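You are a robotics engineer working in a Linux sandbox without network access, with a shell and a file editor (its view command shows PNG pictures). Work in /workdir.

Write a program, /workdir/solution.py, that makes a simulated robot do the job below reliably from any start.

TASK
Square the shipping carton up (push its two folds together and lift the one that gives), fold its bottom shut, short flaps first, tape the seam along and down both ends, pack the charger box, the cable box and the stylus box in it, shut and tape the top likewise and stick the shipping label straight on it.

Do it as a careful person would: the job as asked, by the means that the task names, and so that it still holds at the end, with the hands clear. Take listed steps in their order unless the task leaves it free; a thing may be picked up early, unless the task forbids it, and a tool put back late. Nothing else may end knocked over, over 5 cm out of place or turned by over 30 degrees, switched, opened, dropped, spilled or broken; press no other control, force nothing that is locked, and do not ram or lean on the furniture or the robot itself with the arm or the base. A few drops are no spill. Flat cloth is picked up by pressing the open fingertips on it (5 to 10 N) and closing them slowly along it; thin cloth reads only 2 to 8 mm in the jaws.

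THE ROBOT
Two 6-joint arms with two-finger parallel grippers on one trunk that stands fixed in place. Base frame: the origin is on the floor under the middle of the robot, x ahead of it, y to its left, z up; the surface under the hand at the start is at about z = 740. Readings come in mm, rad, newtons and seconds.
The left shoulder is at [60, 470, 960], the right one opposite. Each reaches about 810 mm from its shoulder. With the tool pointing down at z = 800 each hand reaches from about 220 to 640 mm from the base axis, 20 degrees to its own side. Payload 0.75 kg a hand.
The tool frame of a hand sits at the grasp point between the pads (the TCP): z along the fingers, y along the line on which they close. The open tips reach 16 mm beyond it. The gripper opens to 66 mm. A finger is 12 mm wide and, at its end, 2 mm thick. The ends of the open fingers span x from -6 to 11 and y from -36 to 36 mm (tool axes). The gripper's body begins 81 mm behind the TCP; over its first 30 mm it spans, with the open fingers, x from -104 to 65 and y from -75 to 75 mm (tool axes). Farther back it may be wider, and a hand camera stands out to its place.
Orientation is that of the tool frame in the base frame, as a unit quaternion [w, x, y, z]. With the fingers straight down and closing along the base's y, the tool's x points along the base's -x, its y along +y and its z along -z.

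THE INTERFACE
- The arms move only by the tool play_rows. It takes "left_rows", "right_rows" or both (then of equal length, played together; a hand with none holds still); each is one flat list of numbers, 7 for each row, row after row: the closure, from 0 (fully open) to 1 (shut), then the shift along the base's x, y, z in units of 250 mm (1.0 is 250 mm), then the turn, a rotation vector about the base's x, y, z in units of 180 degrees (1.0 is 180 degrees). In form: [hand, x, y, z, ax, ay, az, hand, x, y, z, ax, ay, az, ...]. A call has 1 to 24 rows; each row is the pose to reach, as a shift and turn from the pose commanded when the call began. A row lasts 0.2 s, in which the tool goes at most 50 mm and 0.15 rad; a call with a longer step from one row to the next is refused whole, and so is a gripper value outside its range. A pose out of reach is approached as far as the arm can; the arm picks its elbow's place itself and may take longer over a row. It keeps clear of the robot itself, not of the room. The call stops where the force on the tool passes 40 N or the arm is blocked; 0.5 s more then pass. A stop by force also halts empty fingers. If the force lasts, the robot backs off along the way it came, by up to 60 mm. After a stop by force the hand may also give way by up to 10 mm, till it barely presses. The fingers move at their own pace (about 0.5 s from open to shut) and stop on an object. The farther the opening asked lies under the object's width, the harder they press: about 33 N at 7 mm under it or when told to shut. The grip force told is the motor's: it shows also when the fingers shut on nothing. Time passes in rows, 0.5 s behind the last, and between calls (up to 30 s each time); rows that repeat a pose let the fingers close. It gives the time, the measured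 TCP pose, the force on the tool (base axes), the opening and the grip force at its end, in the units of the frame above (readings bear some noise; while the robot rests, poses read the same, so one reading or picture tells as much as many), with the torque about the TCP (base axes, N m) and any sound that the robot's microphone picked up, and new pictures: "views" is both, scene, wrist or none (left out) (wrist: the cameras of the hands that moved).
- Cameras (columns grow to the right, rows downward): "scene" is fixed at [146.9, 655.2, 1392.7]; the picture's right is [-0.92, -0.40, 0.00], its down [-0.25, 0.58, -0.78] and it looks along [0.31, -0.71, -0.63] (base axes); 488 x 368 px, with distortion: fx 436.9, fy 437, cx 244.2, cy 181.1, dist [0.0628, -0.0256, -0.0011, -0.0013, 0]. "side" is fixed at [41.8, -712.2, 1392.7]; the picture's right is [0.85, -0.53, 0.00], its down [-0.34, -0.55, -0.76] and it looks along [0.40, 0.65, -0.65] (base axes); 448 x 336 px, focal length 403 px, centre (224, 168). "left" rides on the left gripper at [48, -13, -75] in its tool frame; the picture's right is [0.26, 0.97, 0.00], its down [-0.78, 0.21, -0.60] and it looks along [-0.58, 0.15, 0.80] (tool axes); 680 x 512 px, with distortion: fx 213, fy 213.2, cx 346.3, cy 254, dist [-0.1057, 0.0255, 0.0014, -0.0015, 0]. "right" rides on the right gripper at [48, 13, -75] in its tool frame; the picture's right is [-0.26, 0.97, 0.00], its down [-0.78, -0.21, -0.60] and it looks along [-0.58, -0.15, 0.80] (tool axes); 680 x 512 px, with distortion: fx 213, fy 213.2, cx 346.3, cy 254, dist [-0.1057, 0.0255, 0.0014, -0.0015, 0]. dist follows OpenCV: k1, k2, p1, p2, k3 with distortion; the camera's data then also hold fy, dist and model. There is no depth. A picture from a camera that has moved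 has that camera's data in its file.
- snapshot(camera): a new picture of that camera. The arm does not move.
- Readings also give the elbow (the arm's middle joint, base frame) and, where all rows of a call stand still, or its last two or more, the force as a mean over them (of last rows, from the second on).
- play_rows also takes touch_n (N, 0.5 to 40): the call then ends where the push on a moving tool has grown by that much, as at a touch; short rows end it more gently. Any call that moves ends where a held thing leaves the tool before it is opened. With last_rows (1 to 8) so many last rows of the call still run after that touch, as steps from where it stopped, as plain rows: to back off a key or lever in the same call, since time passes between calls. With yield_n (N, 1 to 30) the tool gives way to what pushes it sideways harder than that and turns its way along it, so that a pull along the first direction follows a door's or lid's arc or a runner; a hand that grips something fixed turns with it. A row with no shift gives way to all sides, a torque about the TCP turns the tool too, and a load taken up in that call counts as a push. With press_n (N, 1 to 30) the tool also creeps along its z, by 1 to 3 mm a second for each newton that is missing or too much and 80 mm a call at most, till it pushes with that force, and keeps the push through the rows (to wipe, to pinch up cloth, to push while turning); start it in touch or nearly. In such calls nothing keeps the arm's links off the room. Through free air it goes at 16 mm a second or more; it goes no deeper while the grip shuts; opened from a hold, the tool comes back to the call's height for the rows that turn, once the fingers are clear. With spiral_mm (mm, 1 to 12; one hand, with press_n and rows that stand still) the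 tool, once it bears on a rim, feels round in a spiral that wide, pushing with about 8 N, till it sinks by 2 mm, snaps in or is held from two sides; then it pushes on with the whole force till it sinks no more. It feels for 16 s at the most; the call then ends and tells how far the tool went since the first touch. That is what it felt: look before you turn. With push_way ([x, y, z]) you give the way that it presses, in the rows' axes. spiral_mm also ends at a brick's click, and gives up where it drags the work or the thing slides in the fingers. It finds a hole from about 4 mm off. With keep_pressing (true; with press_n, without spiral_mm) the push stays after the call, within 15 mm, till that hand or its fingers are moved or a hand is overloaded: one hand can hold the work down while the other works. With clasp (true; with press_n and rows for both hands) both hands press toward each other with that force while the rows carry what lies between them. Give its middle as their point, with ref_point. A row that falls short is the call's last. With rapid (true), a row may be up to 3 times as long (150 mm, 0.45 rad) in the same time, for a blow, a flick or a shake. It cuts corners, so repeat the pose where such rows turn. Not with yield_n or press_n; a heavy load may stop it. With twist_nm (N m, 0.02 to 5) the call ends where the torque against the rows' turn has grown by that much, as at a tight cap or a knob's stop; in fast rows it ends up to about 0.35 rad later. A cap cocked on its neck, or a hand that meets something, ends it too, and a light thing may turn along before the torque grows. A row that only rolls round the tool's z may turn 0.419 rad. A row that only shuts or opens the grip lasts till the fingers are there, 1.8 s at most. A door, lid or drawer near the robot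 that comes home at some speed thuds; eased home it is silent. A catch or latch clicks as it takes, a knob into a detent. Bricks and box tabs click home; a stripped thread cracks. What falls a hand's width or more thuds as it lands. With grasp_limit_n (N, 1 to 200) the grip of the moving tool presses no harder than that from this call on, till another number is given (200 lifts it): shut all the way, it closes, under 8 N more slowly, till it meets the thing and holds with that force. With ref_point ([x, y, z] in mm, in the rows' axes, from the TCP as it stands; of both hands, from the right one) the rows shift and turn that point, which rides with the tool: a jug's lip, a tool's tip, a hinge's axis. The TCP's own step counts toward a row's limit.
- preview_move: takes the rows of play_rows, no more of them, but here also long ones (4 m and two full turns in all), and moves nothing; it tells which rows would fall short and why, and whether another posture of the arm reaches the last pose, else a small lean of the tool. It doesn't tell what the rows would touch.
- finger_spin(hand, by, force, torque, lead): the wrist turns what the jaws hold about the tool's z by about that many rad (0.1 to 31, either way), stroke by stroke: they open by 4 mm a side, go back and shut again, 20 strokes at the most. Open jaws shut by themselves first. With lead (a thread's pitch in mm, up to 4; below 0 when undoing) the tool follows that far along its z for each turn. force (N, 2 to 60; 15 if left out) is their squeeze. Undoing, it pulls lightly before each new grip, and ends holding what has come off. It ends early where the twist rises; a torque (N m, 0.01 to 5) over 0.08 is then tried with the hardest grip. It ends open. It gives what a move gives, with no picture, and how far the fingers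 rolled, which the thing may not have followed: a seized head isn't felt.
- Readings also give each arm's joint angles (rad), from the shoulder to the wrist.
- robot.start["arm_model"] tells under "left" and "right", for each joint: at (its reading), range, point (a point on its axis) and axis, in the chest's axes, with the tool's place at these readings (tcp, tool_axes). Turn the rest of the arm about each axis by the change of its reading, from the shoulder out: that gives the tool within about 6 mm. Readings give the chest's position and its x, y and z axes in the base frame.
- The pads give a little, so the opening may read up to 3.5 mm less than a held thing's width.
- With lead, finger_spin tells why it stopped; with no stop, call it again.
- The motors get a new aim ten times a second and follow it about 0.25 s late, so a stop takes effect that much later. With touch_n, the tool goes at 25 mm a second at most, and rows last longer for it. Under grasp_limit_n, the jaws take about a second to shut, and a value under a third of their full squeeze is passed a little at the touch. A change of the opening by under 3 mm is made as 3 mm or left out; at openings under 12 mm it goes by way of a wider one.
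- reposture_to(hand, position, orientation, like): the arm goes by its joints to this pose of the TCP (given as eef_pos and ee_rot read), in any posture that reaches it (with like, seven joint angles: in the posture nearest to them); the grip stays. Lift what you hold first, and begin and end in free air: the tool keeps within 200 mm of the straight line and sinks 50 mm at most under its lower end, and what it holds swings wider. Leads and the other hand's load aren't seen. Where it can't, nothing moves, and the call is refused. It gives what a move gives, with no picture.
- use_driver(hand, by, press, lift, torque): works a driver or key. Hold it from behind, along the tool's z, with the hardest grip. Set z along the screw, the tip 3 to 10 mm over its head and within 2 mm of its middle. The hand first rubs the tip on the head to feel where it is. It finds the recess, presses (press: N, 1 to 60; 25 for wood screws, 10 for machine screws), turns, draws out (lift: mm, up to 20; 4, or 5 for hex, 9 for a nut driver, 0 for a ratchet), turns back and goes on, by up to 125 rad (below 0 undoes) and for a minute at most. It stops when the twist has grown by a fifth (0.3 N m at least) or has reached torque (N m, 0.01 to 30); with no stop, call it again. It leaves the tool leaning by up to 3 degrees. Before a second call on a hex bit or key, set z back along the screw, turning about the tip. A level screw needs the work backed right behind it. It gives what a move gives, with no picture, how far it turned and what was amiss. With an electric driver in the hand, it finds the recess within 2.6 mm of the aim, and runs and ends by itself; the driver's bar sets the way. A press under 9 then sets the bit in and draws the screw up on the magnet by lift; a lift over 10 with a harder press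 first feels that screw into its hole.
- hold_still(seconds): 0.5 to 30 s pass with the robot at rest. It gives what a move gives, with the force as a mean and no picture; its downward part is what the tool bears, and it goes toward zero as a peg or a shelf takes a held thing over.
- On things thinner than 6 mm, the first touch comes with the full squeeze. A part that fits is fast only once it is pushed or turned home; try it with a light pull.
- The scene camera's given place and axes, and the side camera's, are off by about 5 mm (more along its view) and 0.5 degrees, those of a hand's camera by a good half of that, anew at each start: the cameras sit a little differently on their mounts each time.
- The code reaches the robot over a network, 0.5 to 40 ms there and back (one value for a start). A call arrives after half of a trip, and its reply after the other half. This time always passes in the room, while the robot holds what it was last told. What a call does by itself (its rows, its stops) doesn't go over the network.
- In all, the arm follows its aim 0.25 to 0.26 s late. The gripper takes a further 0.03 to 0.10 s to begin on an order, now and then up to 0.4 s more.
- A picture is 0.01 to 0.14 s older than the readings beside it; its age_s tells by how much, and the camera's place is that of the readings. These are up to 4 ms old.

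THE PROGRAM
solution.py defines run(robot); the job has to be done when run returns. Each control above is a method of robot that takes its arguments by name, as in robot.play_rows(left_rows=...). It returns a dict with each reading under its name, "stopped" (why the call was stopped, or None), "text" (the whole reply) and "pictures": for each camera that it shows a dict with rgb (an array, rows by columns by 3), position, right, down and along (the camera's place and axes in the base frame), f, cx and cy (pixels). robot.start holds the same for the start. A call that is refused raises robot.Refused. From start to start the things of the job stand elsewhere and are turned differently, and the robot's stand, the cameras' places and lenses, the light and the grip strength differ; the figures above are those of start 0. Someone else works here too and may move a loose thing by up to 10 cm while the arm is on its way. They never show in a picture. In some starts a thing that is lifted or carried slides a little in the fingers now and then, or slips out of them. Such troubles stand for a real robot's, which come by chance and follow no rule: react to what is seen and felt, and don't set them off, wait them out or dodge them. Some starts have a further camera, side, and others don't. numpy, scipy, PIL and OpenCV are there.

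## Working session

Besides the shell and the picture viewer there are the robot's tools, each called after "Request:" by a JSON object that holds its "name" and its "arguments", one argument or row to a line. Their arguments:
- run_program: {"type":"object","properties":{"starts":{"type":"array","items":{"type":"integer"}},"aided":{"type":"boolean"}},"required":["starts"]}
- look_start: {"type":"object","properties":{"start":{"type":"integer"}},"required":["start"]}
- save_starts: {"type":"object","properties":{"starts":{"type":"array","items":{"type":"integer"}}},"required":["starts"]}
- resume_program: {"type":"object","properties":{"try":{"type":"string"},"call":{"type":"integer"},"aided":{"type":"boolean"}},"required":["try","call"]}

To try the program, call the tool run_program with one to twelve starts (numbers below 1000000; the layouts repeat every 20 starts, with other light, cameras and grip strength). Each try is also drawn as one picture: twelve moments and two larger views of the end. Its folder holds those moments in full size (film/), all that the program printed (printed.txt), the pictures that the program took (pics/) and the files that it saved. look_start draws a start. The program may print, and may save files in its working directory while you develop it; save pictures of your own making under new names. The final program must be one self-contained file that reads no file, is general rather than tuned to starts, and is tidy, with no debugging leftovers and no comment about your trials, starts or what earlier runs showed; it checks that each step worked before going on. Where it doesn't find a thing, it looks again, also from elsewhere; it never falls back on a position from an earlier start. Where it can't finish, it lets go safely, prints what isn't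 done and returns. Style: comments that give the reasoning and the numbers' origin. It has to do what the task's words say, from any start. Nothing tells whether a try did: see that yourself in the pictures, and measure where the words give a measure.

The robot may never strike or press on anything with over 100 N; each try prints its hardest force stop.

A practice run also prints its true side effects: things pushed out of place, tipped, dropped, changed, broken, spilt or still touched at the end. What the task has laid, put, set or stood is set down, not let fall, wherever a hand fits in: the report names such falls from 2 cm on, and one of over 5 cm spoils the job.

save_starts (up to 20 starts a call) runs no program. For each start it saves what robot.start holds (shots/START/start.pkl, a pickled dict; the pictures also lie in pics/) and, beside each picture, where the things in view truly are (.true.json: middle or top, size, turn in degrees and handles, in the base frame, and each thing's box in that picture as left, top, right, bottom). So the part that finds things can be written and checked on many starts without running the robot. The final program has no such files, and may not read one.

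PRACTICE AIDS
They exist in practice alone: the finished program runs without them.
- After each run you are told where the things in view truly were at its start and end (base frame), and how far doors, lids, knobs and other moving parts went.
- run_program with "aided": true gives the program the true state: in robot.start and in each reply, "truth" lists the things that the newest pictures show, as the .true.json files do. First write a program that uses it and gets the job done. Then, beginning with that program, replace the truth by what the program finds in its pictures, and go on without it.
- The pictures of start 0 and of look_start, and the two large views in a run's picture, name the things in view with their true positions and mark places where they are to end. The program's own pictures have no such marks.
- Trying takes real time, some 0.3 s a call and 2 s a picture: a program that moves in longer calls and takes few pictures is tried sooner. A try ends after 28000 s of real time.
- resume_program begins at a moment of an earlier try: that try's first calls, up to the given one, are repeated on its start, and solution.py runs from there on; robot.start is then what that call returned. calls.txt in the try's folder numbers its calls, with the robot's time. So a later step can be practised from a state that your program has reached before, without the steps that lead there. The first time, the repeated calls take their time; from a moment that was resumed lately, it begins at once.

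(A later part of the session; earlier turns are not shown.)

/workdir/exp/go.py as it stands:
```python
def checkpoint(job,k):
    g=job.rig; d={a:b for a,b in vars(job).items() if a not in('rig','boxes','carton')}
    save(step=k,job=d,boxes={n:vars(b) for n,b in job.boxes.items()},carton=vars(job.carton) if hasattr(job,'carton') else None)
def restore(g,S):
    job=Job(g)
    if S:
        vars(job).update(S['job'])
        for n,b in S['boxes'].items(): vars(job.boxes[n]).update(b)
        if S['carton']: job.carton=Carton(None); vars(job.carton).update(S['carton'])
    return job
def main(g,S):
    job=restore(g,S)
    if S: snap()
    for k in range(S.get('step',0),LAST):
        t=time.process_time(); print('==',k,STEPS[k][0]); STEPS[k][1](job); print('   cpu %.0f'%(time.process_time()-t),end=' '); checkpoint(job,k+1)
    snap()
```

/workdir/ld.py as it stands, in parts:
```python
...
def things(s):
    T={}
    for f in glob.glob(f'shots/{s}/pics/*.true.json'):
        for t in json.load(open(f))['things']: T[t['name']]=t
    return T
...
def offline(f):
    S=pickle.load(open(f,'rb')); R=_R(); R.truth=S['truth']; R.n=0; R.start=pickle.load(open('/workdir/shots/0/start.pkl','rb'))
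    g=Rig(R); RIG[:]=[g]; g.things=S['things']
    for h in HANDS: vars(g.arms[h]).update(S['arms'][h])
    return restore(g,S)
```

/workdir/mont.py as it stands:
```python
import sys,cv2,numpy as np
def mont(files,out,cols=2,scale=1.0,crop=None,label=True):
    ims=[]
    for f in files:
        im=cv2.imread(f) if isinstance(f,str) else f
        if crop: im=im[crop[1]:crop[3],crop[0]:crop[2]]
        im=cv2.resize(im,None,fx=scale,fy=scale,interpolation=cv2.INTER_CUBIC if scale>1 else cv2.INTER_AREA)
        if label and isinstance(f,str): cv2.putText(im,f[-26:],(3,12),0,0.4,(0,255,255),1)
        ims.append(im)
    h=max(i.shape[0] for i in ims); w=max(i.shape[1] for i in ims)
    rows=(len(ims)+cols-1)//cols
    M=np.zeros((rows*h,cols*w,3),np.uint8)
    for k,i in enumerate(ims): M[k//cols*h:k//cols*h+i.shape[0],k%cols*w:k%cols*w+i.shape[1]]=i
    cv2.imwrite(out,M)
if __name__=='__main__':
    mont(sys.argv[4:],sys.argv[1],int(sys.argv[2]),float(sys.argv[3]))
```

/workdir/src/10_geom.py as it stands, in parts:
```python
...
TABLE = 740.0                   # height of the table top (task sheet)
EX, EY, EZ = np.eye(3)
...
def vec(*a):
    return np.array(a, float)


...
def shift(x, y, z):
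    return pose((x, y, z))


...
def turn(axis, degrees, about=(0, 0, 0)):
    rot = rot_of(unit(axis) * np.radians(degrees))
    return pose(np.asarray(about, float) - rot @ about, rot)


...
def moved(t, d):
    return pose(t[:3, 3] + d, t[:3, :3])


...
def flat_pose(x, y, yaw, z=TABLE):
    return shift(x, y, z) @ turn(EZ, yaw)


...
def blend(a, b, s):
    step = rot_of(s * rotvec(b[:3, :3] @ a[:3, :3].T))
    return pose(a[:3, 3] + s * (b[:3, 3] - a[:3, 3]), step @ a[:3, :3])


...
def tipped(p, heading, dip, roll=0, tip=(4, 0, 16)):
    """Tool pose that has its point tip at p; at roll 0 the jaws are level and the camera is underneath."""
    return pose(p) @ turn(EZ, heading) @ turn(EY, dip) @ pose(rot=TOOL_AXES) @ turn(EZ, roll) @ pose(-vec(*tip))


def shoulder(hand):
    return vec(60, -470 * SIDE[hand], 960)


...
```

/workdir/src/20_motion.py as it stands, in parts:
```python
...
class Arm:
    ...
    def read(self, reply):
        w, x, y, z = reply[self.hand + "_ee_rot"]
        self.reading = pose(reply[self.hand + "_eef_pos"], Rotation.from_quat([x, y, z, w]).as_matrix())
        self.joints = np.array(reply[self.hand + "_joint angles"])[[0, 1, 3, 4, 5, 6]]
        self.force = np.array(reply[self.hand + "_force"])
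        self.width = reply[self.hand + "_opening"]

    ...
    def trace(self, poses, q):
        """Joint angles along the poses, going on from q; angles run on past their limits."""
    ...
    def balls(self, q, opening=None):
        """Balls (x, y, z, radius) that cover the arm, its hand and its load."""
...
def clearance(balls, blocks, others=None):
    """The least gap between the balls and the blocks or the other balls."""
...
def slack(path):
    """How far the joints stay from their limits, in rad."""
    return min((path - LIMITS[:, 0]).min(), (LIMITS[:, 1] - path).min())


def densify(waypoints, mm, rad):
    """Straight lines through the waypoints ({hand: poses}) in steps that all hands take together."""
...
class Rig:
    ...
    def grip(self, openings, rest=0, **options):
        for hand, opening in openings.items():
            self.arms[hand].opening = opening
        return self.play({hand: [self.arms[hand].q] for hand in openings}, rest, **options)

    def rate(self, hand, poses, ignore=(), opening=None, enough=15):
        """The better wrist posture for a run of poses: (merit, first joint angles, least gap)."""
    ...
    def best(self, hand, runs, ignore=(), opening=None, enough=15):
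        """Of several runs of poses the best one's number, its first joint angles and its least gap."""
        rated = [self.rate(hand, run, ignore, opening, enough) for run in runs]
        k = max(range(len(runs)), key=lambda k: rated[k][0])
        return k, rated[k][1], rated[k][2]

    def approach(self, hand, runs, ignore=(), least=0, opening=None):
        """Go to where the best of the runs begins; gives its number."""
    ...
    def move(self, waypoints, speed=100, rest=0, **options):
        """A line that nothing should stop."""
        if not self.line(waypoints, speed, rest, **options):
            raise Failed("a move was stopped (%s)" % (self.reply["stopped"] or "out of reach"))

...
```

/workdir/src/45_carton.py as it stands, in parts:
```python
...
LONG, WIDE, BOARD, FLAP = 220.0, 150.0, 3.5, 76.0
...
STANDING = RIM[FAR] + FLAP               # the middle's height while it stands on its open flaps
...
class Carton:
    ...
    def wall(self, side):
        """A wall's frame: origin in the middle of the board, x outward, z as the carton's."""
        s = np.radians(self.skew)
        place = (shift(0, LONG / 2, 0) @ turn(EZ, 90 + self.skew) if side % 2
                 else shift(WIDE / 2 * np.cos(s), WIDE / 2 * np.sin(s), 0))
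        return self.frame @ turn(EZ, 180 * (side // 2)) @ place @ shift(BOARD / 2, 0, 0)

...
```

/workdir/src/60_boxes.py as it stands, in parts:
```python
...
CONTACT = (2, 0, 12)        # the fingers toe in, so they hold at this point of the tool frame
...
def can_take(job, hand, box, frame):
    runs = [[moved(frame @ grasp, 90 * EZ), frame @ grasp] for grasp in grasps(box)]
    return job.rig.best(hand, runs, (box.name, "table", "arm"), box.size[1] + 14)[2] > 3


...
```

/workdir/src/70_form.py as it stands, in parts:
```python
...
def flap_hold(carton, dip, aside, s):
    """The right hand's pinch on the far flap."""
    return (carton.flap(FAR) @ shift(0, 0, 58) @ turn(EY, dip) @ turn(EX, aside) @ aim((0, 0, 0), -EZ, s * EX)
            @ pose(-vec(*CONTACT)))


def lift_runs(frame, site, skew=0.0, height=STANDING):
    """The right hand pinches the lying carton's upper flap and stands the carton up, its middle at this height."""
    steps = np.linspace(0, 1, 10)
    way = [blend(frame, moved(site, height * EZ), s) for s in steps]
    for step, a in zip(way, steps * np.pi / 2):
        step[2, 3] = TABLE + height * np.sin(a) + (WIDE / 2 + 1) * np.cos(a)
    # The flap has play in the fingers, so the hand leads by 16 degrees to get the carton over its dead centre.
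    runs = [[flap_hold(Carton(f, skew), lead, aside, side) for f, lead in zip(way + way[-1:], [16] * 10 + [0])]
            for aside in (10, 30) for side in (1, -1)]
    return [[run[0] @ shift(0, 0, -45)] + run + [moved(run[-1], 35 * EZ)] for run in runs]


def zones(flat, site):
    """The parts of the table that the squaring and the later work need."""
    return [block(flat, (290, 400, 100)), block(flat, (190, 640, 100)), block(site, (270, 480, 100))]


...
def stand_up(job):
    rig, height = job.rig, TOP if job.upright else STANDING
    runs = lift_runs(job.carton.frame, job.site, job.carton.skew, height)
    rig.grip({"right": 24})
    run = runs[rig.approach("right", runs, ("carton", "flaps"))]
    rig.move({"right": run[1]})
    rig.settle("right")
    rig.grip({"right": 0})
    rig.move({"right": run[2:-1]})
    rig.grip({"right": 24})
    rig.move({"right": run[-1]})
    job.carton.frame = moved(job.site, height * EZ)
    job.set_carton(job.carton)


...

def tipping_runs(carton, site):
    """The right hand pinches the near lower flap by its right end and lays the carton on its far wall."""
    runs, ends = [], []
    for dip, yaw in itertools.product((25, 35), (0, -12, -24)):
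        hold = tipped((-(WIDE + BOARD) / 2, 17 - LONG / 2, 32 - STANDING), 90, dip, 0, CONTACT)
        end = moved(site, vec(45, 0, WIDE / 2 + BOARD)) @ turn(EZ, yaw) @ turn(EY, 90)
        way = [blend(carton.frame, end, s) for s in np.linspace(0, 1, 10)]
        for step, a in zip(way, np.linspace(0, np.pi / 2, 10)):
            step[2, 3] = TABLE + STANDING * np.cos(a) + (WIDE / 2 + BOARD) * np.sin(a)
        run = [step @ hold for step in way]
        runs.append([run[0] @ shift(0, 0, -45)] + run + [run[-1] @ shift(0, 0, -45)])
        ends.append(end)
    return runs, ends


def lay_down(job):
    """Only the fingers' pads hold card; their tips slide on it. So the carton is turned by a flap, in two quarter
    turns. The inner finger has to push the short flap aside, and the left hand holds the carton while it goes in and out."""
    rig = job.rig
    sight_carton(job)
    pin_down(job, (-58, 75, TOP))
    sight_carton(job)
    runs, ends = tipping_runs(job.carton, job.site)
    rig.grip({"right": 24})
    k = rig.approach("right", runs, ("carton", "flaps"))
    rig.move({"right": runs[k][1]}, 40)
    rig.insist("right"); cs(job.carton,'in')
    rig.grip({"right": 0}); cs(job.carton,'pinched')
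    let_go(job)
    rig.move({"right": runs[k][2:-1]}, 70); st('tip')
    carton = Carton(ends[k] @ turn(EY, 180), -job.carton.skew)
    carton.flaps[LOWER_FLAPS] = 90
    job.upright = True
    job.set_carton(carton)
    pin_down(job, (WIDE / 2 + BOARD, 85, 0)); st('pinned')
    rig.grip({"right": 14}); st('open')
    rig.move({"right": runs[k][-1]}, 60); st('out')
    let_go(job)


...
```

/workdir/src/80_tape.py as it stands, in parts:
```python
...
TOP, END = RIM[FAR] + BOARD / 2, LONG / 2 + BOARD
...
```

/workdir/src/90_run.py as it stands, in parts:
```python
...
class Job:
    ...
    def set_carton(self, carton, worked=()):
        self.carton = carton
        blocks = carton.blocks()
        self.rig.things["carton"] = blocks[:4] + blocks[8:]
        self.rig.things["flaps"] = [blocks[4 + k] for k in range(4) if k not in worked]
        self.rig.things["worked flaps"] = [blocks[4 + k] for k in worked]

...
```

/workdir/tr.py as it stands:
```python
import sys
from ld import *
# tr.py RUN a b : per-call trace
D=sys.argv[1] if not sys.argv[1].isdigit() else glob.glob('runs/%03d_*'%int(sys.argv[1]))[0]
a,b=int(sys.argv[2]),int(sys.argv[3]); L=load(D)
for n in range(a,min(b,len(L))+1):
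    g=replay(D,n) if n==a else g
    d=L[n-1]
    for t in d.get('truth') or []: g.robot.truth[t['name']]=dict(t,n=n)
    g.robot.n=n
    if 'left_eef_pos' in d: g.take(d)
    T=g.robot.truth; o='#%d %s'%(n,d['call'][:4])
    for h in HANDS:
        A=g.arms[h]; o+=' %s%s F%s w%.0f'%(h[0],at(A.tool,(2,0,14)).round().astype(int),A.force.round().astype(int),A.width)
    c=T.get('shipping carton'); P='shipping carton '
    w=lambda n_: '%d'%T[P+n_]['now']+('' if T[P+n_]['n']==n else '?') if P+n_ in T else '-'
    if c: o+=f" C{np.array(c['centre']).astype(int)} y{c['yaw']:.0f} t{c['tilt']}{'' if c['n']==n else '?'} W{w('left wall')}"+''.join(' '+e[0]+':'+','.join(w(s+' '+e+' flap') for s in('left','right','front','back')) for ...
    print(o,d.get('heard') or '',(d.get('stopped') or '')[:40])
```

Request:
{"name": "resume_program", "arguments": {
  "try": "072_start13",
  "call": 322,
  "aided": true
}}

```text
start 13: the program ran to its end; ended at 642 s after 32 calls; force stops 0; side effects: none; picture: runs/073_start13/film.png
truly, at the start (base frame, mm): shipping carton middle [425.0, -175.0, 742.0], turned -90.0 degrees; charger box middle [427.0, 10.0, 758.0], turned 13.0 degrees; shipping carton inside top [380.0, -175.0, 818.0], turned -90.0 degrees; cable box middle [434.0, 150.0, 752.0], turned 140.0 degrees; stylus box middle [329.0, 128.0, 751.0], turned 106.0 degrees; shipping label middle [535.0, 95.0, 815.0], turned -90.0 degrees; shipping carton left bottom flap middle [340.0, -140.0, 748.0], turned to 0.0 degrees (shut 90.0, open 0.0); shipping carton front bottom flap middle [336.0, -175.0, 742.0], turned to 0.0 degrees (shut 90.0, open 0.0); shipping carton left wall middle [425.0, -140.0, 748.0], turned to 2.0 degrees (shut 90.0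, open 0.0); shipping carton back bottom flap middle [336.0, -325.0, 751.0], turned to 0.0 degrees (shut 90.0, open 0.0); shipping carton back wall middle [425.0, -325.0, 751.0], turned to 178.0 degrees (shut 90.0, open 0.0); shipping carton right bottom flap middle [340.0, -360.0, 744.0], turned to -0.0 degrees (shut 90.0, open 0.0); shipping carton left top flap middle [510.0, -140.0, 748.0], turned to 0.0 degrees (shut 90.0, open 0.0); shipping carton front top flap middle [514.0, -175.0, 742.0], turned to 0.0 degrees (shut 90.0, open 0.0); shipping carton right wall middle [425.0, -360.0, 744.0], turned to 2.0 degrees (shut 90.0, open 0.0); shipping carton back top flap middle [514.0, -325.0, 751.0], turned to 0.0 degrees (shut 90.0, open 0.0)
truly, at the end (base frame, mm): shipping carton middle [405.0, -211.0, 895.0], turned -76.0 degrees; charger box middle [378.0, 238.0, 758.0], turned 44.0 degrees; cable box middle [434.0, 150.0, 752.0], turned 140.0 degrees; stylus box middle [280.0, 201.0, 751.0], turned 90.0 degrees; shipping label middle [535.0, 95.0, 815.0], turned -90.0 degrees; shipping carton right top flap middle [349.0, -332.0, 819.0], turned to 10.6 degrees (shut 90.0, open 0.0); shipping carton right wall middle [433.0, -318.0, 818.0], turned to 91.0 degrees (shut 90.0, open 0.0); shipping carton front top flap middle [319.0, -232.0, 895.0], turned to 0.6 degrees (shut 90.0, open 0.0); shipping carton right bottom flap middle [467.0, -269.0, 819.0], turned to 91.7 degrees (shut 90.0, open 0.0); shipping carton front bottom flap middle [454.0, -198.0, 857.0], turned to 90.4 degrees (shut 90.0, open 0.0); shipping carton back top flap middle [319.0, -230.0, 742.0], turned to 1.1 degrees (shut 90.0, open 0.0); shipping carton back wall middle [405.0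, -208.0, 742.0], turned to 89.0 degrees (shut 90.0, open 0.0); shipping carton back bottom flap middle [454.0, -195.0, 780.0], turned to 90.2 degrees (shut 90.0, open 0.0); shipping carton left bottom flap middle [432.0, -126.0, 818.0], turned to 90.8 degrees (shut 90.0, open 0.0); shipping carton left top flap middle [295.0, -122.0, 819.0], turned to 0.0 degrees (shut 90.0, open 0.0); shipping carton left wall middle [377.0, -101.0, 819.0], turned to 91.0 degrees (shut 90.0, open 0.0)
truly, parts that move: shipping carton left bottom flap turns from 90 (shut) to 0 (open) degrees: 0 at the start, 0 to 92.2 on the way, 90.8 at the end; shipping carton front bottom flap turns from 90 (shut) to 0 (open) degrees: 0 at the start, 0 to 90.5 on the way, 90.4 at the end; shipping carton left wall turns from 90 (shut) to 0 (open) degrees: 2 at the start, 2 to 91 on the way, 91 at the end; shipping carton back bottom flap turns from 90 (shut) to 0 (open) degrees: 0 at the start, 0 to 90.4 on the way, 90.2 at the end; shipping carton back wall turns from 90 (shut) to 0 (open) degrees: 178 at the start, 89 to 178 on the way, 89 at the end; shipping carton right bottom flap turns from 90 (shut) to 0 (open) degrees: -0 at the start, -0 to 93.7 on the way, 91.7 at the end; shipping carton left top flap turns from 90 (shut) to 0 (open) degrees: 0 at the start, 0 to 0 on the way, 0 at the end; shipping carton front top flap turns from 90 (shut) to 0 (open) degrees: 0 at the start, -0.3 to 1.5 on the way, 0.6 at the end
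EXC
```

```bash
cd /workdir; ./o
```

```text
runs/073_start13
== 6 turning it over
#2 sight l e[-2 -2  0] F[ 0 -1 -7] r e[ 1  0 10] F[ 3  0 -1] C [ 345 -215  866] [0 0 9] skew 1 [[90, 92, 90, 94], [1, 0, 2, 0]] mf1
   approach left 12 of 16 gap 101 [ 1.4  0.7  1.  -0.6  0.9  0.9]
#9 sight l e[ 3 -5 34] F[ 2 -6 20] r e[ 1  0 11] F[2 0 0] C [ 346 -216  866] [0 0 9] skew 1 [[90, 92, 90, 94], [1, 0, 1, 0]] mf1
   approach right 3 of 6 gap 26 [-0.2  0.4  2.4  1.   1.1 -2.9]
#15 in l e[ 3 -6 34] F[ 0 -1 19] r e[ 1 -3 -1] F[  9  -6 -13] C [ 346 -216  867] [0 0 9] skew 1 [[90, 92, 90, 94], [1, 0, 1, 31]] mf0
#16 pinched l e[ 3 -6 34] F[ 0 -2 20] r e[ 1 -3 -1] F[ 6 -4 -6] C [ 346 -216  867] [0 0 9] skew 1 [[90, 92, 90, 94], [1, 0, 1, 30]] mf1
#20 tip l[ 310  378 1106] e[ 0  1 -7] F[ 6 -4  3] w0 r[ 328 -328  895] e[ 0 -1  0] F[-11  -1   4] w2 C [ 395 -214  895] y-80 t180 wall 91,91 b:91,92,90,90 t:0,30,0,0?
   approach left 12 of 16 gap 135 [ 1.2  0.7  1.  -0.5  0.8  0.7]
#26 pinned l[ 376 -131  913] e[ 2 -8 34] F[ 2 -8 18] w0 r[ 329 -328  895] e[ 1 -1  0] F[-4 -2  3] w2 C [ 397 -215  895] y-80 t180 wall 91,91 b:91,91,90,90 t:0,30,0,0?
#27 open l[ 376 -131  913] e[ 2 -8 34] F[ 2 -7 18] w0 r[ 329 -329  899] e[ 1 -2  4] F[ 1 -3  8] w13 C [ 397 -215  895] y-80 t180 wall 91,91 b:90,91,90,90 t:0,30,0,0?
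#28 out l[ 376 -131  913] e[ 3 -8 34] F[ 1 -5 18] w0 r[ 358 -360  896] e[-2 -1  0] F[-12   2   4] w14 C [ 405 -211  895] y-76 t180 wall 91,91 b:90,91,90,90 t:0,10,0,0?
#31 sight l e[ 1 -1 -1] F[ 9 -4  6] r e[ 0 -2  0] F[-7  1  4] C [ 405 -209  819] [ 12 -89  11] skew 1 [[1, 0, 1, 11], [90, 91, 90, 92]] mf3
   approach right 1 of 4 gap -10 [ 1.4  0.1  2.9 -2.1  1.2  1.4]
Traceback (most recent call last):
  File "solution.py", line 1667, in run
    try: main(g,S)
         ~~~~^^^^^
  File "solution.py", line 1724, in main
    t=time.process_time(); print('==',k,STEPS[k][0]); STEPS[k][1](job); print('   cpu %.0f'%(time.process_time()-t),end=' '); checkpoint(job,k+1)
                                                      ~~~~~~~~~~~^^^^^
  File "solution.py", line 1282, in turn_over
    stand_up(job)
    ~~~~~~~~^^^^^
  File "solution.py", line 1079, in stand_up
    run = runs[rig.approach("right", runs, ("carton", "flaps"))]
               ~~~~~~~~~~~~^^^^^^^^^^^^^^^^^^^^^^^^^^^^^^^^^^^^
  File "solution.py", line 448, in approach
    raise Failed("the %s hand has no room" % hand)
<run_path>.Failed: the right hand has no room
```

```bash
cd /workdir && cat > /tmp/lift.py <<'E'
import sys; sys.path.insert(0,'/workdir')
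from ld import *
job=offline('runs/072_start13/state_322.pkl'); g=job.rig; a=g.arms['right']
g.arms['left'].q=vec(0.35,-0.35,1.75,0,1.65,0.35)
def lift_runs2(frame, site, skew=0.0, height=STANDING,asides=(10,20,30,40,50,60)):
    steps = np.linspace(0, 1, 10)
    way = [blend(frame, moved(site, height * EZ), s) for s in steps]
    for step, a in zip(way, steps * np.pi / 2):
        step[2, 3] = TABLE + height * np.sin(a) + (WIDE / 2 + 1) * np.cos(a)
    runs = [[flap_hold(Carton(f, skew), lead, aside, side) for f, lead in zip(way + way[-1:], [16] * 10 + [0])]
            for aside in asides for side in (1, -1)]
    return [[run[0] @ shift(0, 0, -45)] + run + [moved(run[-1], 35 * EZ)] for run in runs]
for x,y,yaw in ((405,-209,14),(395,-212,10),(395,-212,-2),(420,-212,0),(380,-200,28)):
    F=flat_pose(x,y,yaw,TABLE+78.5)@turn(EY,-90); job.set_carton(Carton(F))
    print(x,y,yaw)
    for k,run in enumerate(lift_runs2(F,job.site,0,TOP)):
        m,q,gp=g.rate('right',run,('carton','flaps'),24)
        if q is None: print('  ',k//2,k%2,'-'); continue
        P=a.trace([run[0]]+densify({'r':run},25,.15)['r'],q)
        w=min(((clearance(a.balls(qq,24)[:-2],b),n,i) for n,b in g.things.items() if b and n not in('carton','flaps') for i,qq in enumerate(P)))
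        print('  ',k//2,k%2,'merit %.0f gap %.0f slack %.2f'%(m,gp,slack(P)),w[1:],q.round(1))
E
python3 /tmp/lift.py
```

```text
405 -209 14
   0 0 -
   0 1 merit -17 gap -8 slack 0.22 ('robot', 0) [ 1.5  0.1  2.9 -2.1  1.2  1.4]
   1 0 -
   1 1 -
   2 0 -
   2 1 merit -99 gap -73 slack 0.06 ('robot', 0) [ 0.8  0.1  3.  -0.  -1.3 -1.5]
   3 0 merit -39 gap -37 slack 0.11 ('robot', 0) [ 0.3  0.2  3.   2.5  1.4 -1.4]
   3 1 merit -43 gap -40 slack 0.11 ('robot', 0) [ 0.3  0.2  3.  -0.7 -1.4 -1.4]
   4 0 merit 1 gap -1 slack 0.23 ('robot', 0) [ 0.   0.2  2.9  2.   1.4 -1.4]
   4 1 merit -3 gap -4 slack 0.22 ('robot', 0) [ 0.1  0.2  2.9 -1.1 -1.4 -1.4]
   5 0 merit 19 gap 35 slack 0.37 ('robot', 0) [-0.1  0.3  2.7  1.8  1.4 -1.3]
   5 1 merit 1 gap -2 slack 0.36 ('robot', 0) [-0.1  0.3  2.7 -1.4 -1.4 -1.3]
395 -212 10
   0 0 -
   0 1 merit 7 gap 9 slack 0.29 ('robot', 2) [ 1.6  0.1  2.8 -1.8  1.2  1.4]
   1 0 -
   1 1 merit -62 gap -25 slack 0.15 ('robot', 0) [ 1.4  0.1  3.  -2.2  1.2  1.5]
   2 0 -
   2 1 merit -113 gap -58 slack 0.06 ('robot', 0) [ 1.1  0.1  3.   0.4 -1.3 -1.5]
   3 0 merit -72 gap -63 slack 0.05 ('robot', 0) [ 0.5  0.2  3.1  2.8  1.4 -1.4]
   3 1 merit -75 gap -66 slack 0.05 ('robot', 0) [ 0.6  0.2  3.1 -0.3 -1.4 -1.4]
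   4 0 merit -28 gap -27 slack 0.14 ('robot', 0) [ 0.2  0.2  3.   2.2  1.4 -1.4]
   4 1 merit -32 gap -31 slack 0.13 ('robot', 0) [ 0.2  0.2  3.  -0.9 -1.4 -1.4]
   5 0 merit 16 gap 12 slack 0.28 ('robot', 0) [-0.   0.3  2.8  1.9  1.4 -1.4]
   5 1 merit -5 gap -8 slack 0.26 ('robot', 0) [ 0.   0.3  2.8 -1.2 -1.4 -1.4]
395 -212 -2
   0 0 -
   0 1 merit 13 gap 9 slack 0.54 ('robot', 2) [ 1.6  0.2  2.6 -1.5  1.3  1.2]
   1 0 -
   1 1 merit 4 gap 8 slack 0.39 ('robot', 2) [ 1.6  0.1  2.7 -1.8  1.2  1.4]
   2 0 -
   2 1 merit -37 gap 0 slack 0.25 ('robot', 0) [ 1.5  0.1  2.9 -2.1  1.3  1.5]
   3 0 -
   3 1 merit -69 gap -31 slack 0.14 ('robot', 0) [ 1.3  0.2  3.   0.6 -1.3 -1.4]
   4 0 -
   4 1 merit -69 gap -63 slack 0.09 ('robot', 0) [ 0.9  0.2  3.   0.  -1.5 -1.4]
   5 0 merit -39 gap -38 slack 0.14 ('robot', 0) [ 0.4  0.3  3.   2.5  1.6 -1.4]
   5 1 merit -42 gap -41 slack 0.13 ('robot', 0) [ 0.4  0.3  3.  -0.6 -1.6 -1.4]
420 -212 0
   0 0 -
   0 1 merit 15 gap 11 slack 0.50 ('robot', 2) [ 1.5  0.2  2.6 -1.7  1.2  1.2]
   1 0 -
   1 1 merit 3 gap 12 slack 0.35 ('robot', 2) [ 1.5  0.1  2.8 -2.   1.2  1.4]
   2 0 -
   2 1 -
   3 0 -
   3 1 merit -65 gap -42 slack 0.15 ('robot', 0) [ 1.   0.2  3.   0.3 -1.3 -1.4]
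   4 0 merit -43 gap -41 slack 0.15 ('robot', 0) [ 0.6  0.2  3.   2.8  1.5 -1.4]
   4 1 merit -45 gap -44 slack 0.15 ('robot', 0) [ 0.6  0.2  3.  -0.3 -1.4 -1.4]
   5 0 merit -3 gap -5 slack 0.23 ('robot', 0) [ 0.3  0.3  2.9  2.3  1.5 -1.4]
   5 1 merit -6 gap -9 slack 0.22 ('robot', 0) [ 0.3  0.3  2.9 -0.8 -1.5 -1.4]
380 -200 28
   0 0 -
   0 1 -
   1 0 -
   1 1 -
   2 0 merit -40 gap -38 slack 0.10 ('robot', 0) [ 0.1  0.1  3.   2.1  1.3 -1.4]
   2 1 merit -45 gap -41 slack 0.09 ('robot', 0) [ 0.1  0.1  3.  -1.  -1.3 -1.4]
   3 0 merit 0 gap -3 slack 0.23 ('robot', 0) [-0.1  0.2  2.9  1.8  1.3 -1.3]
   3 1 merit -20 gap -21 slack 0.22 ('robot', 0) [-0.1  0.2  2.9 -1.3 -1.3 -1.3]
   4 0 merit 19 gap 35 slack 0.38 ('robot', 0) [-0.2  0.3  2.7  1.6  1.4 -1.2]
   4 1 merit -6 gap -8 slack 0.37 ('robot', 0) [-0.2  0.3  2.7 -1.6 -1.4 -1.2]
   5 0 merit 20 gap 64 slack 0.54 ('robot', 0) [-0.2  0.4  2.6  1.4  1.5 -1.1]
   5 1 merit 17 gap 18 slack 0.37 ('robot', 0) [-0.2  0.3  2.6 -1.7 -1.5 -1.1]
```

```bash
cd /workdir && cat > /tmp/lift.py <<'E'
import sys; sys.path.insert(0,'/workdir')
from ld import *
job=offline('runs/072_start13/state_322.pkl'); g=job.rig; a=g.arms['right']
g.arms['left'].q=vec(0.35,-0.35,1.75,0,1.65,0.35)
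src=open('src/70_form.py').read()
exec(src[src.index('def lift_runs'):src.index('def zones')].replace('(10, 30)','(-15,-5,5,15,30)'))
for fx in (350,400):
  job.site=flat_pose(fx,-212,10); c=Carton(moved(job.site,STANDING*EZ))
  for dx,dy in ((45,0),(70,0),(45,30),(70,30)):
    exec(src[src.index('def tipping_runs'):src.index('def lay_down')].replace('vec(45, 0,','vec(%d,%d,'%(dx,dy)))
    runs,ends=tipping_runs(c,job.site)
    for k,(run,end) in enumerate(zip(runs,ends)):
        if k<3: continue
        m,q,gp=g.rate('right',run,('carton','flaps'),24)
        o=[]
        for dyaw in (-10,0,10,20):
            F=turn(EZ,dyaw,end[:3,3])@end@turn(EY,180); kk,_,gg=g.best('right',lift_runs(F,job.site,0,TOP),('carton','flaps'),24); o.append('%d:%.0f'%(kk,gg))
        print(fx,dx,dy,k,'tip merit %.0f gap %.0f'%(m,gp),'lift',o)
E
python3 /tmp/lift.py
```

```text
350 45 0 3 tip merit 15 gap 26 lift ['3:9', '3:9', '3:9', '1:0']
350 45 0 4 tip merit 15 gap 26 lift ['5:9', '5:9', '3:9', '3:9']
350 45 0 5 tip merit 15 gap 26 lift ['1:15', '1:8', '5:9', '3:9']
350 70 0 3 tip merit 14 gap 26 lift ['1:12', '3:12', '1:13', '8:4']
350 70 0 4 tip merit 15 gap 26 lift ['1:15', '1:13', '1:11', '3:14']
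350 70 0 5 tip merit 15 gap 26 lift ['3:20', '1:16', '1:13', '1:11']
350 45 30 3 tip merit 15 gap 26 lift ['5:9', '3:9', '3:9', '1:8']
350 45 30 4 tip merit 15 gap 26 lift ['5:9', '5:9', '3:9', '3:9']
350 45 30 5 tip merit 15 gap 26 lift ['1:15', '1:8', '5:9', '3:9']
350 70 30 3 tip merit 15 gap 26 lift ['1:12', '3:12', '3:15', '1:15']
350 70 30 4 tip merit 15 gap 26 lift ['1:15', '1:13', '5:12', '3:14']
350 70 30 5 tip merit 15 gap 26 lift ['3:20', '1:16', '1:13', '1:11']
400 45 0 3 tip merit 13 gap 26 lift ['5:18', '3:19', '1:19', '8:26']
400 45 0 4 tip merit 19 gap 26 lift ['5:20', '5:18', '3:18', '3:21']
400 45 0 5 tip merit 19 gap 26 lift ['5:24', '5:21', '5:18', '3:18']
400 70 0 3 tip merit -inf gap -inf lift ['5:25', '3:26', '1:27', '8:48']
400 70 0 4 tip merit 18 gap 26 lift ['5:27', '5:25', '3:25', '3:24']
400 70 0 5 tip merit 19 gap 26 lift ['5:37', '5:28', '5:25', '3:25']
400 45 30 3 tip merit 14 gap 26 lift ['5:18', '3:19', '3:21', '8:26']
400 45 30 4 tip merit 19 gap 26 lift ['5:20', '5:18', '3:18', '3:21']
400 45 30 5 tip merit 19 gap 26 lift ['5:24', '5:21', '5:18', '3:18']
400 70 30 3 tip merit 13 gap 26 lift ['5:25', '3:26', '3:30', '8:48']
400 70 30 4 tip merit 19 gap 26 lift ['5:27', '5:25', '3:25', '3:29']
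400 70 30 5 tip merit 19 gap 26 lift ['5:37', '5:28', '5:25', '3:25']
```

```bash
cd /workdir && python3 - <<'E'
p='src/70_form.py'; s=open(p).read()
s=s.replace("for aside in (10, 30) for side in (1, -1)]\n    return [[run[0]","for aside in (-10, 0, 10, 30) for side in (1, -1)]\n    return [[run[0]")
a=s.index('def tipping_runs'); b=s.index('def lay_down')
s=s[:a]+'''def tipping_runs(carton, end):
    """The right hand pinches the near lower flap by its right end and lays the carton on its far wall."""
    way = [blend(carton.frame, end, s) for s in np.linspace(0, 1, 10)]
    for step, a in zip(way, np.linspace(0, np.pi / 2, 10)):
        step[2, 3] = TABLE + STANDING * np.cos(a) + (WIDE / 2 + BOARD) * np.sin(a)
    runs = [[step @ tipped((-(WIDE + BOARD) / 2, 17 - LONG / 2, 32 - STANDING), 90, dip, 0, CONTACT) for step in way]
            for dip in (30, 35, 40)]
    return [[run[0] @ shift(0, 0, -45)] + run + [run[-1] @ shift(0, 0, -45)] for run in runs]


'''+s[b:]
s=s.replace('''    runs, ends = tipping_runs(job.carton, job.site)
    rig.grip({"right": 24})
    k = rig.approach("right", runs, ("carton", "flaps"))
    rig.move({"right": runs[k][1]}, 40)''','''    # Turned a little to the right, the lying carton offers its flap where the wrist clears the shoulder.
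    end = moved(job.site, vec(55, 0, WIDE / 2 + BOARD)) @ turn(EZ, -15) @ turn(EY, 90)
    runs = tipping_runs(job.carton, end)
    rig.grip({"right": 24})
    run = runs[rig.approach("right", runs, ("carton", "flaps"))]
    rig.move({"right": run[1]}, 40)''')
s=s.replace("runs[k][2:-1]","run[2:-1]").replace("ends[k] @","end @").replace("runs[k][-1]","run[-1]")
open(p,'w').write(s)
E
./go 13 runs/072_start13/state_322.pkl
```

```text
(no output)
```

Request:
{"name": "resume_program", "arguments": {
  "try": "072_start13",
  "call": 322,
  "aided": true
}}

```text
start 13: the program ran to its end; ended at 824 s after 126 calls; force stops 0; side effects: none; picture: runs/074_start13/film.png
truly, at the start (base frame, mm): shipping carton middle [425.0, -175.0, 742.0], turned -90.0 degrees; charger box middle [427.0, 10.0, 758.0], turned 13.0 degrees; shipping carton inside top [380.0, -175.0, 818.0], turned -90.0 degrees; cable box middle [434.0, 150.0, 752.0], turned 140.0 degrees; stylus box middle [329.0, 128.0, 751.0], turned 106.0 degrees; shipping label middle [535.0, 95.0, 815.0], turned -90.0 degrees; shipping carton left bottom flap middle [340.0, -140.0, 748.0], turned to 0.0 degrees (shut 90.0, open 0.0); shipping carton front bottom flap middle [336.0, -175.0, 742.0], turned to 0.0 degrees (shut 90.0, open 0.0); shipping carton left wall middle [425.0, -140.0, 748.0], turned to 2.0 degrees (shut 90.0, open 0.0); shipping carton back bottom flap middle [336.0, -325.0, 751.0], turned to 0.0 degrees (shut 90.0, open 0.0); shipping carton back wall middle [425.0, -325.0, 751.0], turned to 178.0 degrees (shut 90.0, open 0.0); shipping carton right bottom flap middle [340.0, -360.0, 744.0], turned to -0.0 degrees (shut 90.0, open 0.0); shipping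 carton left top flap middle [510.0, -140.0, 748.0], turned to 0.0 degrees (shut 90.0, open 0.0); shipping carton front top flap middle [514.0, -175.0, 742.0], turned to 0.0 degrees (shut 90.0, open 0.0); shipping carton right wall middle [425.0, -360.0, 744.0], turned to 2.0 degrees (shut 90.0, open 0.0); shipping carton back top flap middle [514.0, -325.0, 751.0], turned to 0.0 degrees (shut 90.0, open 0.0)
truly, at the end (base frame, mm): shipping carton middle [458.0, -199.0, 792.0], turned -82.0 degrees; charger box middle [378.0, 238.0, 758.0], turned 44.0 degrees; shipping carton inside top [382.0, -209.0, 748.0], turned -82.0 degrees; cable box middle [384.0, 72.0, 752.0], turned 3.0 degrees; stylus box middle [358.0, -211.0, 758.0], turned -83.0 degrees; shipping label middle [535.0, 95.0, 815.0], turned -90.0 degrees; shipping carton right top flap middle [396.0, -311.0, 877.0], turned to 11.3 degrees (shut 90.0, open 0.0); shipping carton back top flap middle [287.0, -220.0, 877.0], turned to -28.5 degrees (shut 90.0, open 0.0); shipping carton right wall middle [397.0, -319.0, 792.0], turned to 91.0 degrees (shut 90.0, open 0.0); shipping carton front top flap middle [472.0, -196.0, 878.0], turned to -23.0 degrees (shut 90.0, open 0.0); shipping carton back wall middle [305.0, -218.0, 792.0], turned to 89.0 degrees (shut 90.0, open 0.0); shipping carton left top flap middle [365.0, -97.0, 877.0], turned to 0.0 degrees (shut 90.0, open 0.0); shipping carton right bottom flap middle [392.0, -281.0, 746.0], turned to 90.0 degrees (shut 90.0, open 0.0); shipping carton back bottom flap middle [343.0, -212.0, 742.0], turned to 90.2 degrees (shut 90.0, open 0.0); shipping carton front bottom flap middle [420.0, -204.0, 742.0], turned to 90.3 degrees (shut 90.0,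 open 0.0); shipping carton left wall middle [365.0, -97.0, 792.0], turned to 91.0 degrees (shut 90.0, open 0.0)
truly, parts that move: shipping carton left bottom flap turns from 90 (shut) to 0 (open) degrees: 0 at the start, 0 to 92 on the way, 90 at the end; shipping carton front bottom flap turns from 90 (shut) to 0 (open) degrees: 0 at the start, 0 to 90.5 on the way, 90.3 at the end; shipping carton left wall turns from 90 (shut) to 0 (open) degrees: 2 at the start, 2 to 91 on the way, 91 at the end; shipping carton back bottom flap turns from 90 (shut) to 0 (open) degrees: 0 at the start, 0 to 90.3 on the way, 90.2 at the end; shipping carton back wall turns from 90 (shut) to 0 (open) degrees: 178 at the start, 89 to 178 on the way, 89 at the end; shipping carton right bottom flap turns from 90 (shut) to 0 (open) degrees: -0 at the start, -0 to 93.6 on the way, 90 at the end; shipping carton left top flap turns from 90 (shut) to 0 (open) degrees: 0 at the start, 0 to 0 on the way, 0 at the end; shipping carton front top flap turns from 90 (shut) to 0 (open) degrees: 0 at the start, -48.2 to 2.2 on the way, -23 at the end
EXC
```

```bash
cd /workdir; ./o
```

```text
runs/074_start13
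== 6 turning it over
#2 sight l e[-2 -2  0] F[ 0 -1 -7] r e[ 1  0 10] F[ 3  0 -1] C [ 345 -215  866] [0 0 9] skew 1 [[90, 92, 90, 94], [0, 0, 2, 0]] mf1
   approach left 12 of 16 gap 100 [ 1.4  0.7  1.  -0.6  0.9  0.9]
#8 sight l e[ 2 -6 35] F[ 1 -8 21] r e[ 1  0 11] F[ 3  0 -1] C [ 346 -215  866] [0 0 9] skew 1 [[90, 92, 90, 94], [0, 0, 1, 0]] mf1
   approach right 2 of 3 gap 28 [-0.2  0.4  2.5  1.   1.  -2.8]
#14 in l e[ 2 -6 34] F[ 0 -6 20] r e[ 1 -3 -1] F[  7  -5 -14] C [ 346 -215  867] [0 0 9] skew 1 [[90, 92, 90, 94], [0, 0, 1, 30]] mf1
#15 pinched l e[ 2 -6 34] F[ 0 -4 19] r e[ 2 -2  0] F[10 -6 -6] C [ 345 -214  867] [0 0 9] skew 1 [[90, 92, 90, 94], [0, 0, 2, 30]] mf1
#19 tip l[ 308  378 1109] e[-1  2 -4] F[ 6 -3  2] w0 r[ 311 -305  896] e[0 0 1] F[-10  -1   6] w2 C [ 405 -213  896] y-95 t179 wall 91,91 b:91,92,90,90 t:0,29,-1,1
   approach left 12 of 16 gap 157 [ 1.1  0.8  0.9 -0.5  0.8  0.6]
#25 pinned l[ 409 -129  913] e[ 3 -7 34] F[ 4 -9 18] w0 r[ 313 -305  896] e[2 0 1] F[-3  0  3] w2 C [ 407 -213  895] y-95 t180 wall 91,91 b:90,91,90,90 t:0,29,0,1
#26 open l[ 409 -129  913] e[ 3 -7 34] F[ 4 -8 18] w0 r[ 313 -305  900] e[2 0 5] F[-1 -2  8] w13 C [ 407 -213  895] y-95 t180 wall 91,91 b:90,91,90,90 t:0,28,0,1
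#27 out l[ 409 -129  913] e[ 3 -7 34] F[ 4 -6 17] w0 r[ 335 -343  898] e[-2 -1  3] F[-10   1   5] w14 C [ 421 -217  895] y-88 t180 wall 91,91 b:90,91,90,90 t:0,11,0,1
#30 sight l e[ 0  0 -3] F[ 8 -3  5] r e[ 0 -2  1] F[-5  1  4] C [ 421 -216  819] [  2 -90   1] skew 1 [[-1, 0, 1, 11], [90, 91, 90, 92]] mf2
   approach right 1 of 8 gap 12 [ 1.5  0.3  2.3 -1.3  1.4  1. ]
   cpu 1 saved at 361
== 7 opening the top
#40 sight l e[-3  1 -3] F[ 3 -1  1] r e[-1 -1  0] F[-2 -1 -7] C [ 346 -213  792] [ 0  0 11] skew 1 [[-4, 0, 1, 11], [90, 90, 90, 91]] mf3
   approach left 8 of 16 gap 36 [ 1.3  0.7  1.1 -0.2  0.4  0.2]
   approach right 20 of 24 gap 134 [ 0.6  0.1  1.8  0.4  0.9 -1.1]
#46 pushed l e[ 0 -1  2] F[ 0 -2  3] r e[1 3 5] F[-11  -5   2] C [ 370 -206  804] [-1 10 12] skew 1 [[-31, 0, -33, 11], [90, 90, 90, 90]] mf2
#49 sight l e[ 2  0 -1] F[ 1  1 -8] r e[0 0 0] F[-1  0 -7] C [ 387 -204  792] [0 0 9] skew 1 [[-23, 0, -28, 11], [90, 90, 90, 90]] mf2
   cpu 1 saved at 371
== 8 packing
   approach left 27 of 28 gap 24 [ 1.1  0.5  1.7 -0.3  1.4 -0.4]
   held stylus box [-1. -1. -0.] tilt 0 w 31.0
#68 sight l e[ 1 -1  0] F[ 9 -3  6] r e[-3 -3 -1] F[2 1 0] C [ 388 -204  792] [0 0 9] skew 1 [[-23, 0, -28, 11], [90, 90, 90, 90]] mf2
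   approach right 13 of 56 gap 1 [ 1.1  0.7  1.2 -0.1  1.   0.3]
   held stylus box [-0.  1.  2.] tilt 9 w 31.0
   approach left 6 of 28 gap 36 [ 0.7  0.5  1.6 -0.   0.8 -0. ]
   held cable box [-3.  1.  1.] tilt 0 w 43.9
#103 sight l e[-1  0 -1] F[ 9 -4  5] r e[-2 -2  0] F[3 0 1] C [ 381 -208  792] [0 0 7] skew 1 [[-23, 0, -28, 11], [90, 90, 90, 90]] mf2
   approach right 35 of 56 gap 2 [ 1.2  0.8  1.2 -0.4  1.1  1.3]
   find {'name': 'cable box', 'centre': [384.0, 72.0, 752.0], 'size': [96.0, 45.0, 24.0], 'yaw': 3.0, 'tilt': 0, 'foot_top_z': [740.0, 764.0], 'n': 123}
#125 sight l e[-4  2 -1] F[ 3 -1  1] r e[-1 -1 -2] F[10  5  6] C [ 381 -208  792] [0 0 7] skew 1 [[-23, 0, -28, 11], [90, 90, 90, 90]] mf2
   approach right 0 of 56 gap -inf None
Traceback (most recent call last):
  File "solution.py", line 1664, in run
    try: main(g,S)
         ~~~~^^^^^
  File "solution.py", line 1721, in main
    t=time.process_time(); print('==',k,STEPS[k][0]); STEPS[k][1](job); print('   cpu %.0f'%(time.process_time()-t),end=' '); checkpoint(job,k+1)
                                                      ~~~~~~~~~~~^^^^^
  File "solution.py", line 949, in pack
    if not (carry(job, hand, box, packed_frames(job, box), 205) if hand == "right" else hand_over(job, hand, box)):
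            ~~~~~^^^^^^^^^^^^^^^^^^^^^^^^^^^^^^^^^^^^^^^^^^^^^^
  File "solution.py", line 876, in carry
    grasp, end = ways[rig.approach(hand, [run(*way) for way in ways], (box.name, "table"), -3, box.size[1] + 8)]
                      ~~~~~~~~~~~~^^^^^^^^^^^^^^^^^^^^^^^^^^^^^^^^^^^^^^^^^^^^^^^^^^^^^^^^^^^^^^^^^^^^^^^^^^^^^
  File "solution.py", line 448, in approach
    raise Failed("the %s hand has no room" % hand)
<run_path>.Failed: the right hand has no room
```

View /workdir/runs/074_start13/film.png

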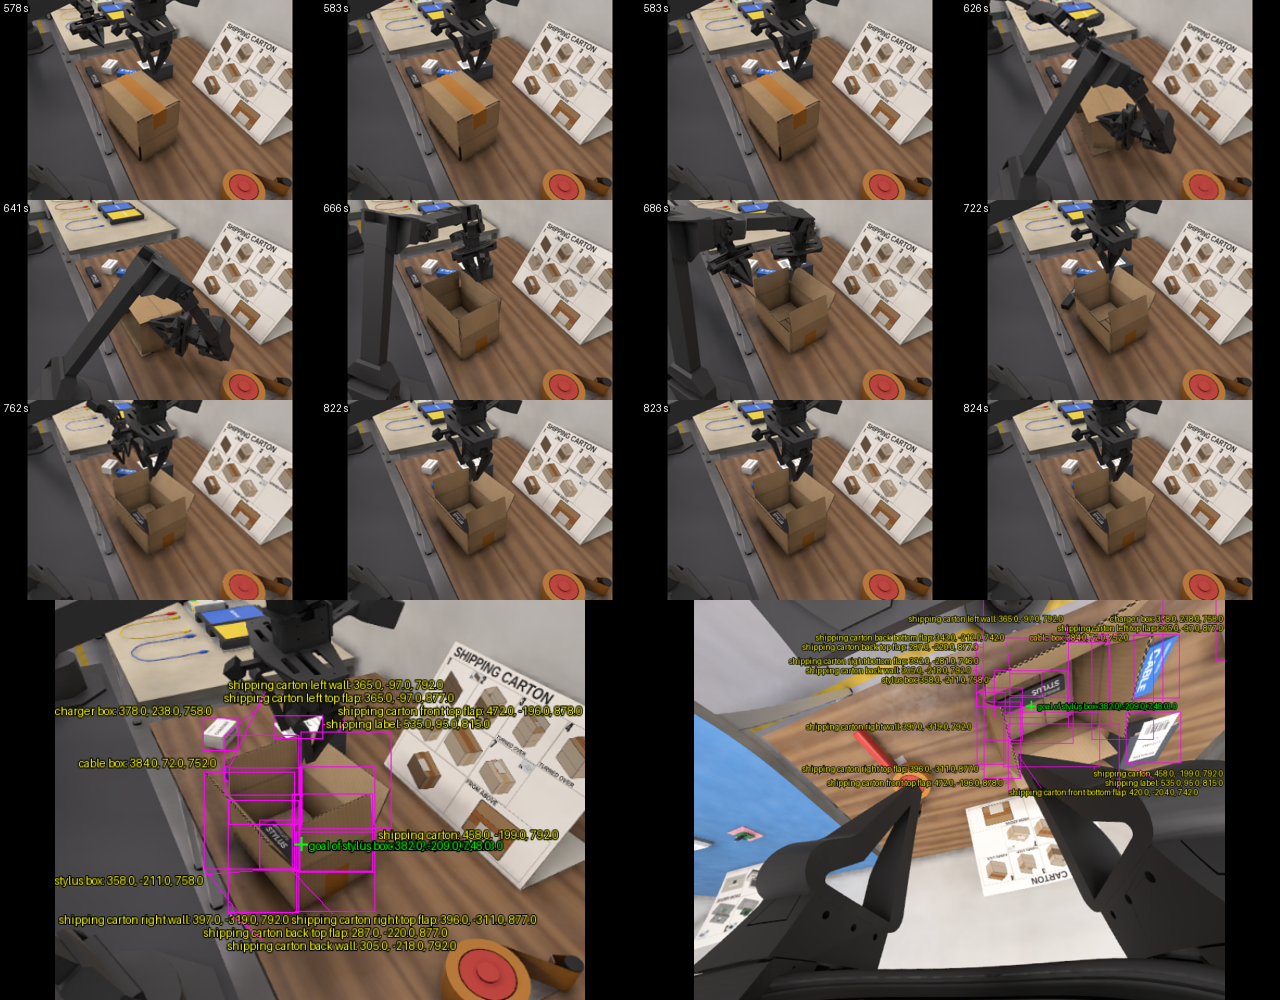

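```bash
cd /workdir; python3 tr.py 074 43 49; cat > /tmp/spot.py <<'E'
import sys; sys.path.insert(0,'/workdir')
from ld import *
job=offline('runs/074_start13/state_371.pkl'); g=job.rig; print(job.front)
job.carton.frame=moved(job.site,TOP*EZ); job.set_carton(job.carton)
for n in('stylus box','cable box','charger box'):
  box=job.boxes[n]; print(n)
  for yaw in(0,45,90,135):
    for y in(-40,-20,0,20,40,60,80):
      o=''
      for x in range(260,420,20):
        F=flat_pose(x,y,yaw,TABLE+box.size[2]/2); l=can_take(job,'left',box,F); r=can_take(job,'right',box,F); o+=' '+'.L'[int(l)]+'.R'[int(r)]
      print(yaw,y,o)
  break
E
python3 /tmp/spot.py
```

```text
#43 play l[ 291 -201  943] F[-4 11  1] w0 r[ 393 -178  943] F[3 1 4] w0 C[ 422 -199  792] y-79 t90 W91 b:90,90,90,90 t:0,11,-3,0  
#44 play l[ 291 -202  911] F[ 1 -4 10] w0 r[ 393 -177  898] F[3 1 6] w0 C[ 422 -199  794] y-79 t90 W91 b:90,90,90,90 t:0,11,-3,0  
#45 play l[ 232 -212  882] F[3 0 6] w0 r[ 463 -160  881] F[-16  -6   5] w0 C[ 435 -192  792] y-77 t90 W91 b:90,90,90,90 t:0,11,-48,-59  
#46 play l[ 203 -217  872] F[ 0 -2  3] w0 r[ 470 -163  876] F[-11  -5   2] w0 C[ 444 -190  791] y-77 t80 W91 b:90,90,90,90 t:0,11,-30,-33  
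#47 hold l[ 202 -216  868] F[-1  0  2] w0 r[ 471 -165  873] F[-8 -2  2] w0 C[ 447 -190  791] y-77 t78 W91 b:90,90,90,90 t:0,11,-25,-30  
#48 play l[ 268 -204  962] F[ 1  1 -8] w0 r[ 417 -172  963] F[-1  0 -7] w0 C[ 463 -193  792] y-80 t90 W91 b:90,90,90,90 t:0,11,-23,-28  
#49 snap l[ 268 -204  962] F[ 1  1 -8] w0 r[ 417 -172  963] F[-1  0 -7] w0 C[ 463 -193  792] y-80 t90 W91 b:90,90,90,90 t:0,11,-23,-28  
238
stylus box
0 -40  .. .. .. .. .. .. .. ..
0 -20  LR LR LR LR LR LR .. ..
0 0  LR LR LR LR LR LR LR LR
0 20  LR LR LR LR LR LR LR LR
0 40  LR LR LR LR LR LR LR LR
0 60  LR LR LR LR LR LR LR LR
0 80  L. LR LR LR LR LR L. L.
45 -40  LR LR LR LR L. L. L. ..
45 -20  LR LR LR LR LR LR LR LR
45 0  LR LR LR LR LR LR LR LR
45 20  LR LR LR LR LR LR LR LR
45 40  LR LR LR LR LR LR LR LR
45 60  LR LR LR LR LR LR LR LR
45 80  LR LR LR LR LR LR LR LR
90 -40  LR LR LR LR LR LR L. L.
90 -20  LR LR LR LR LR LR LR L.
90 0  LR LR LR LR LR LR LR LR
90 20  LR LR LR LR LR LR LR LR
90 40  LR LR LR LR LR LR LR LR
90 60  LR LR LR LR LR LR LR LR
90 80  LR LR LR LR LR LR LR LR
135 -40  LR LR LR LR LR LR LR LR
135 -20  LR LR LR LR LR LR LR LR
135 0  LR LR LR LR LR LR LR LR
135 20  LR LR LR LR LR LR LR L.
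135 40  LR LR LR LR LR LR L. L.
135 60  LR LR LR LR LR L. L. L.
135 80  LR LR LR LR L. L. L. L.
```

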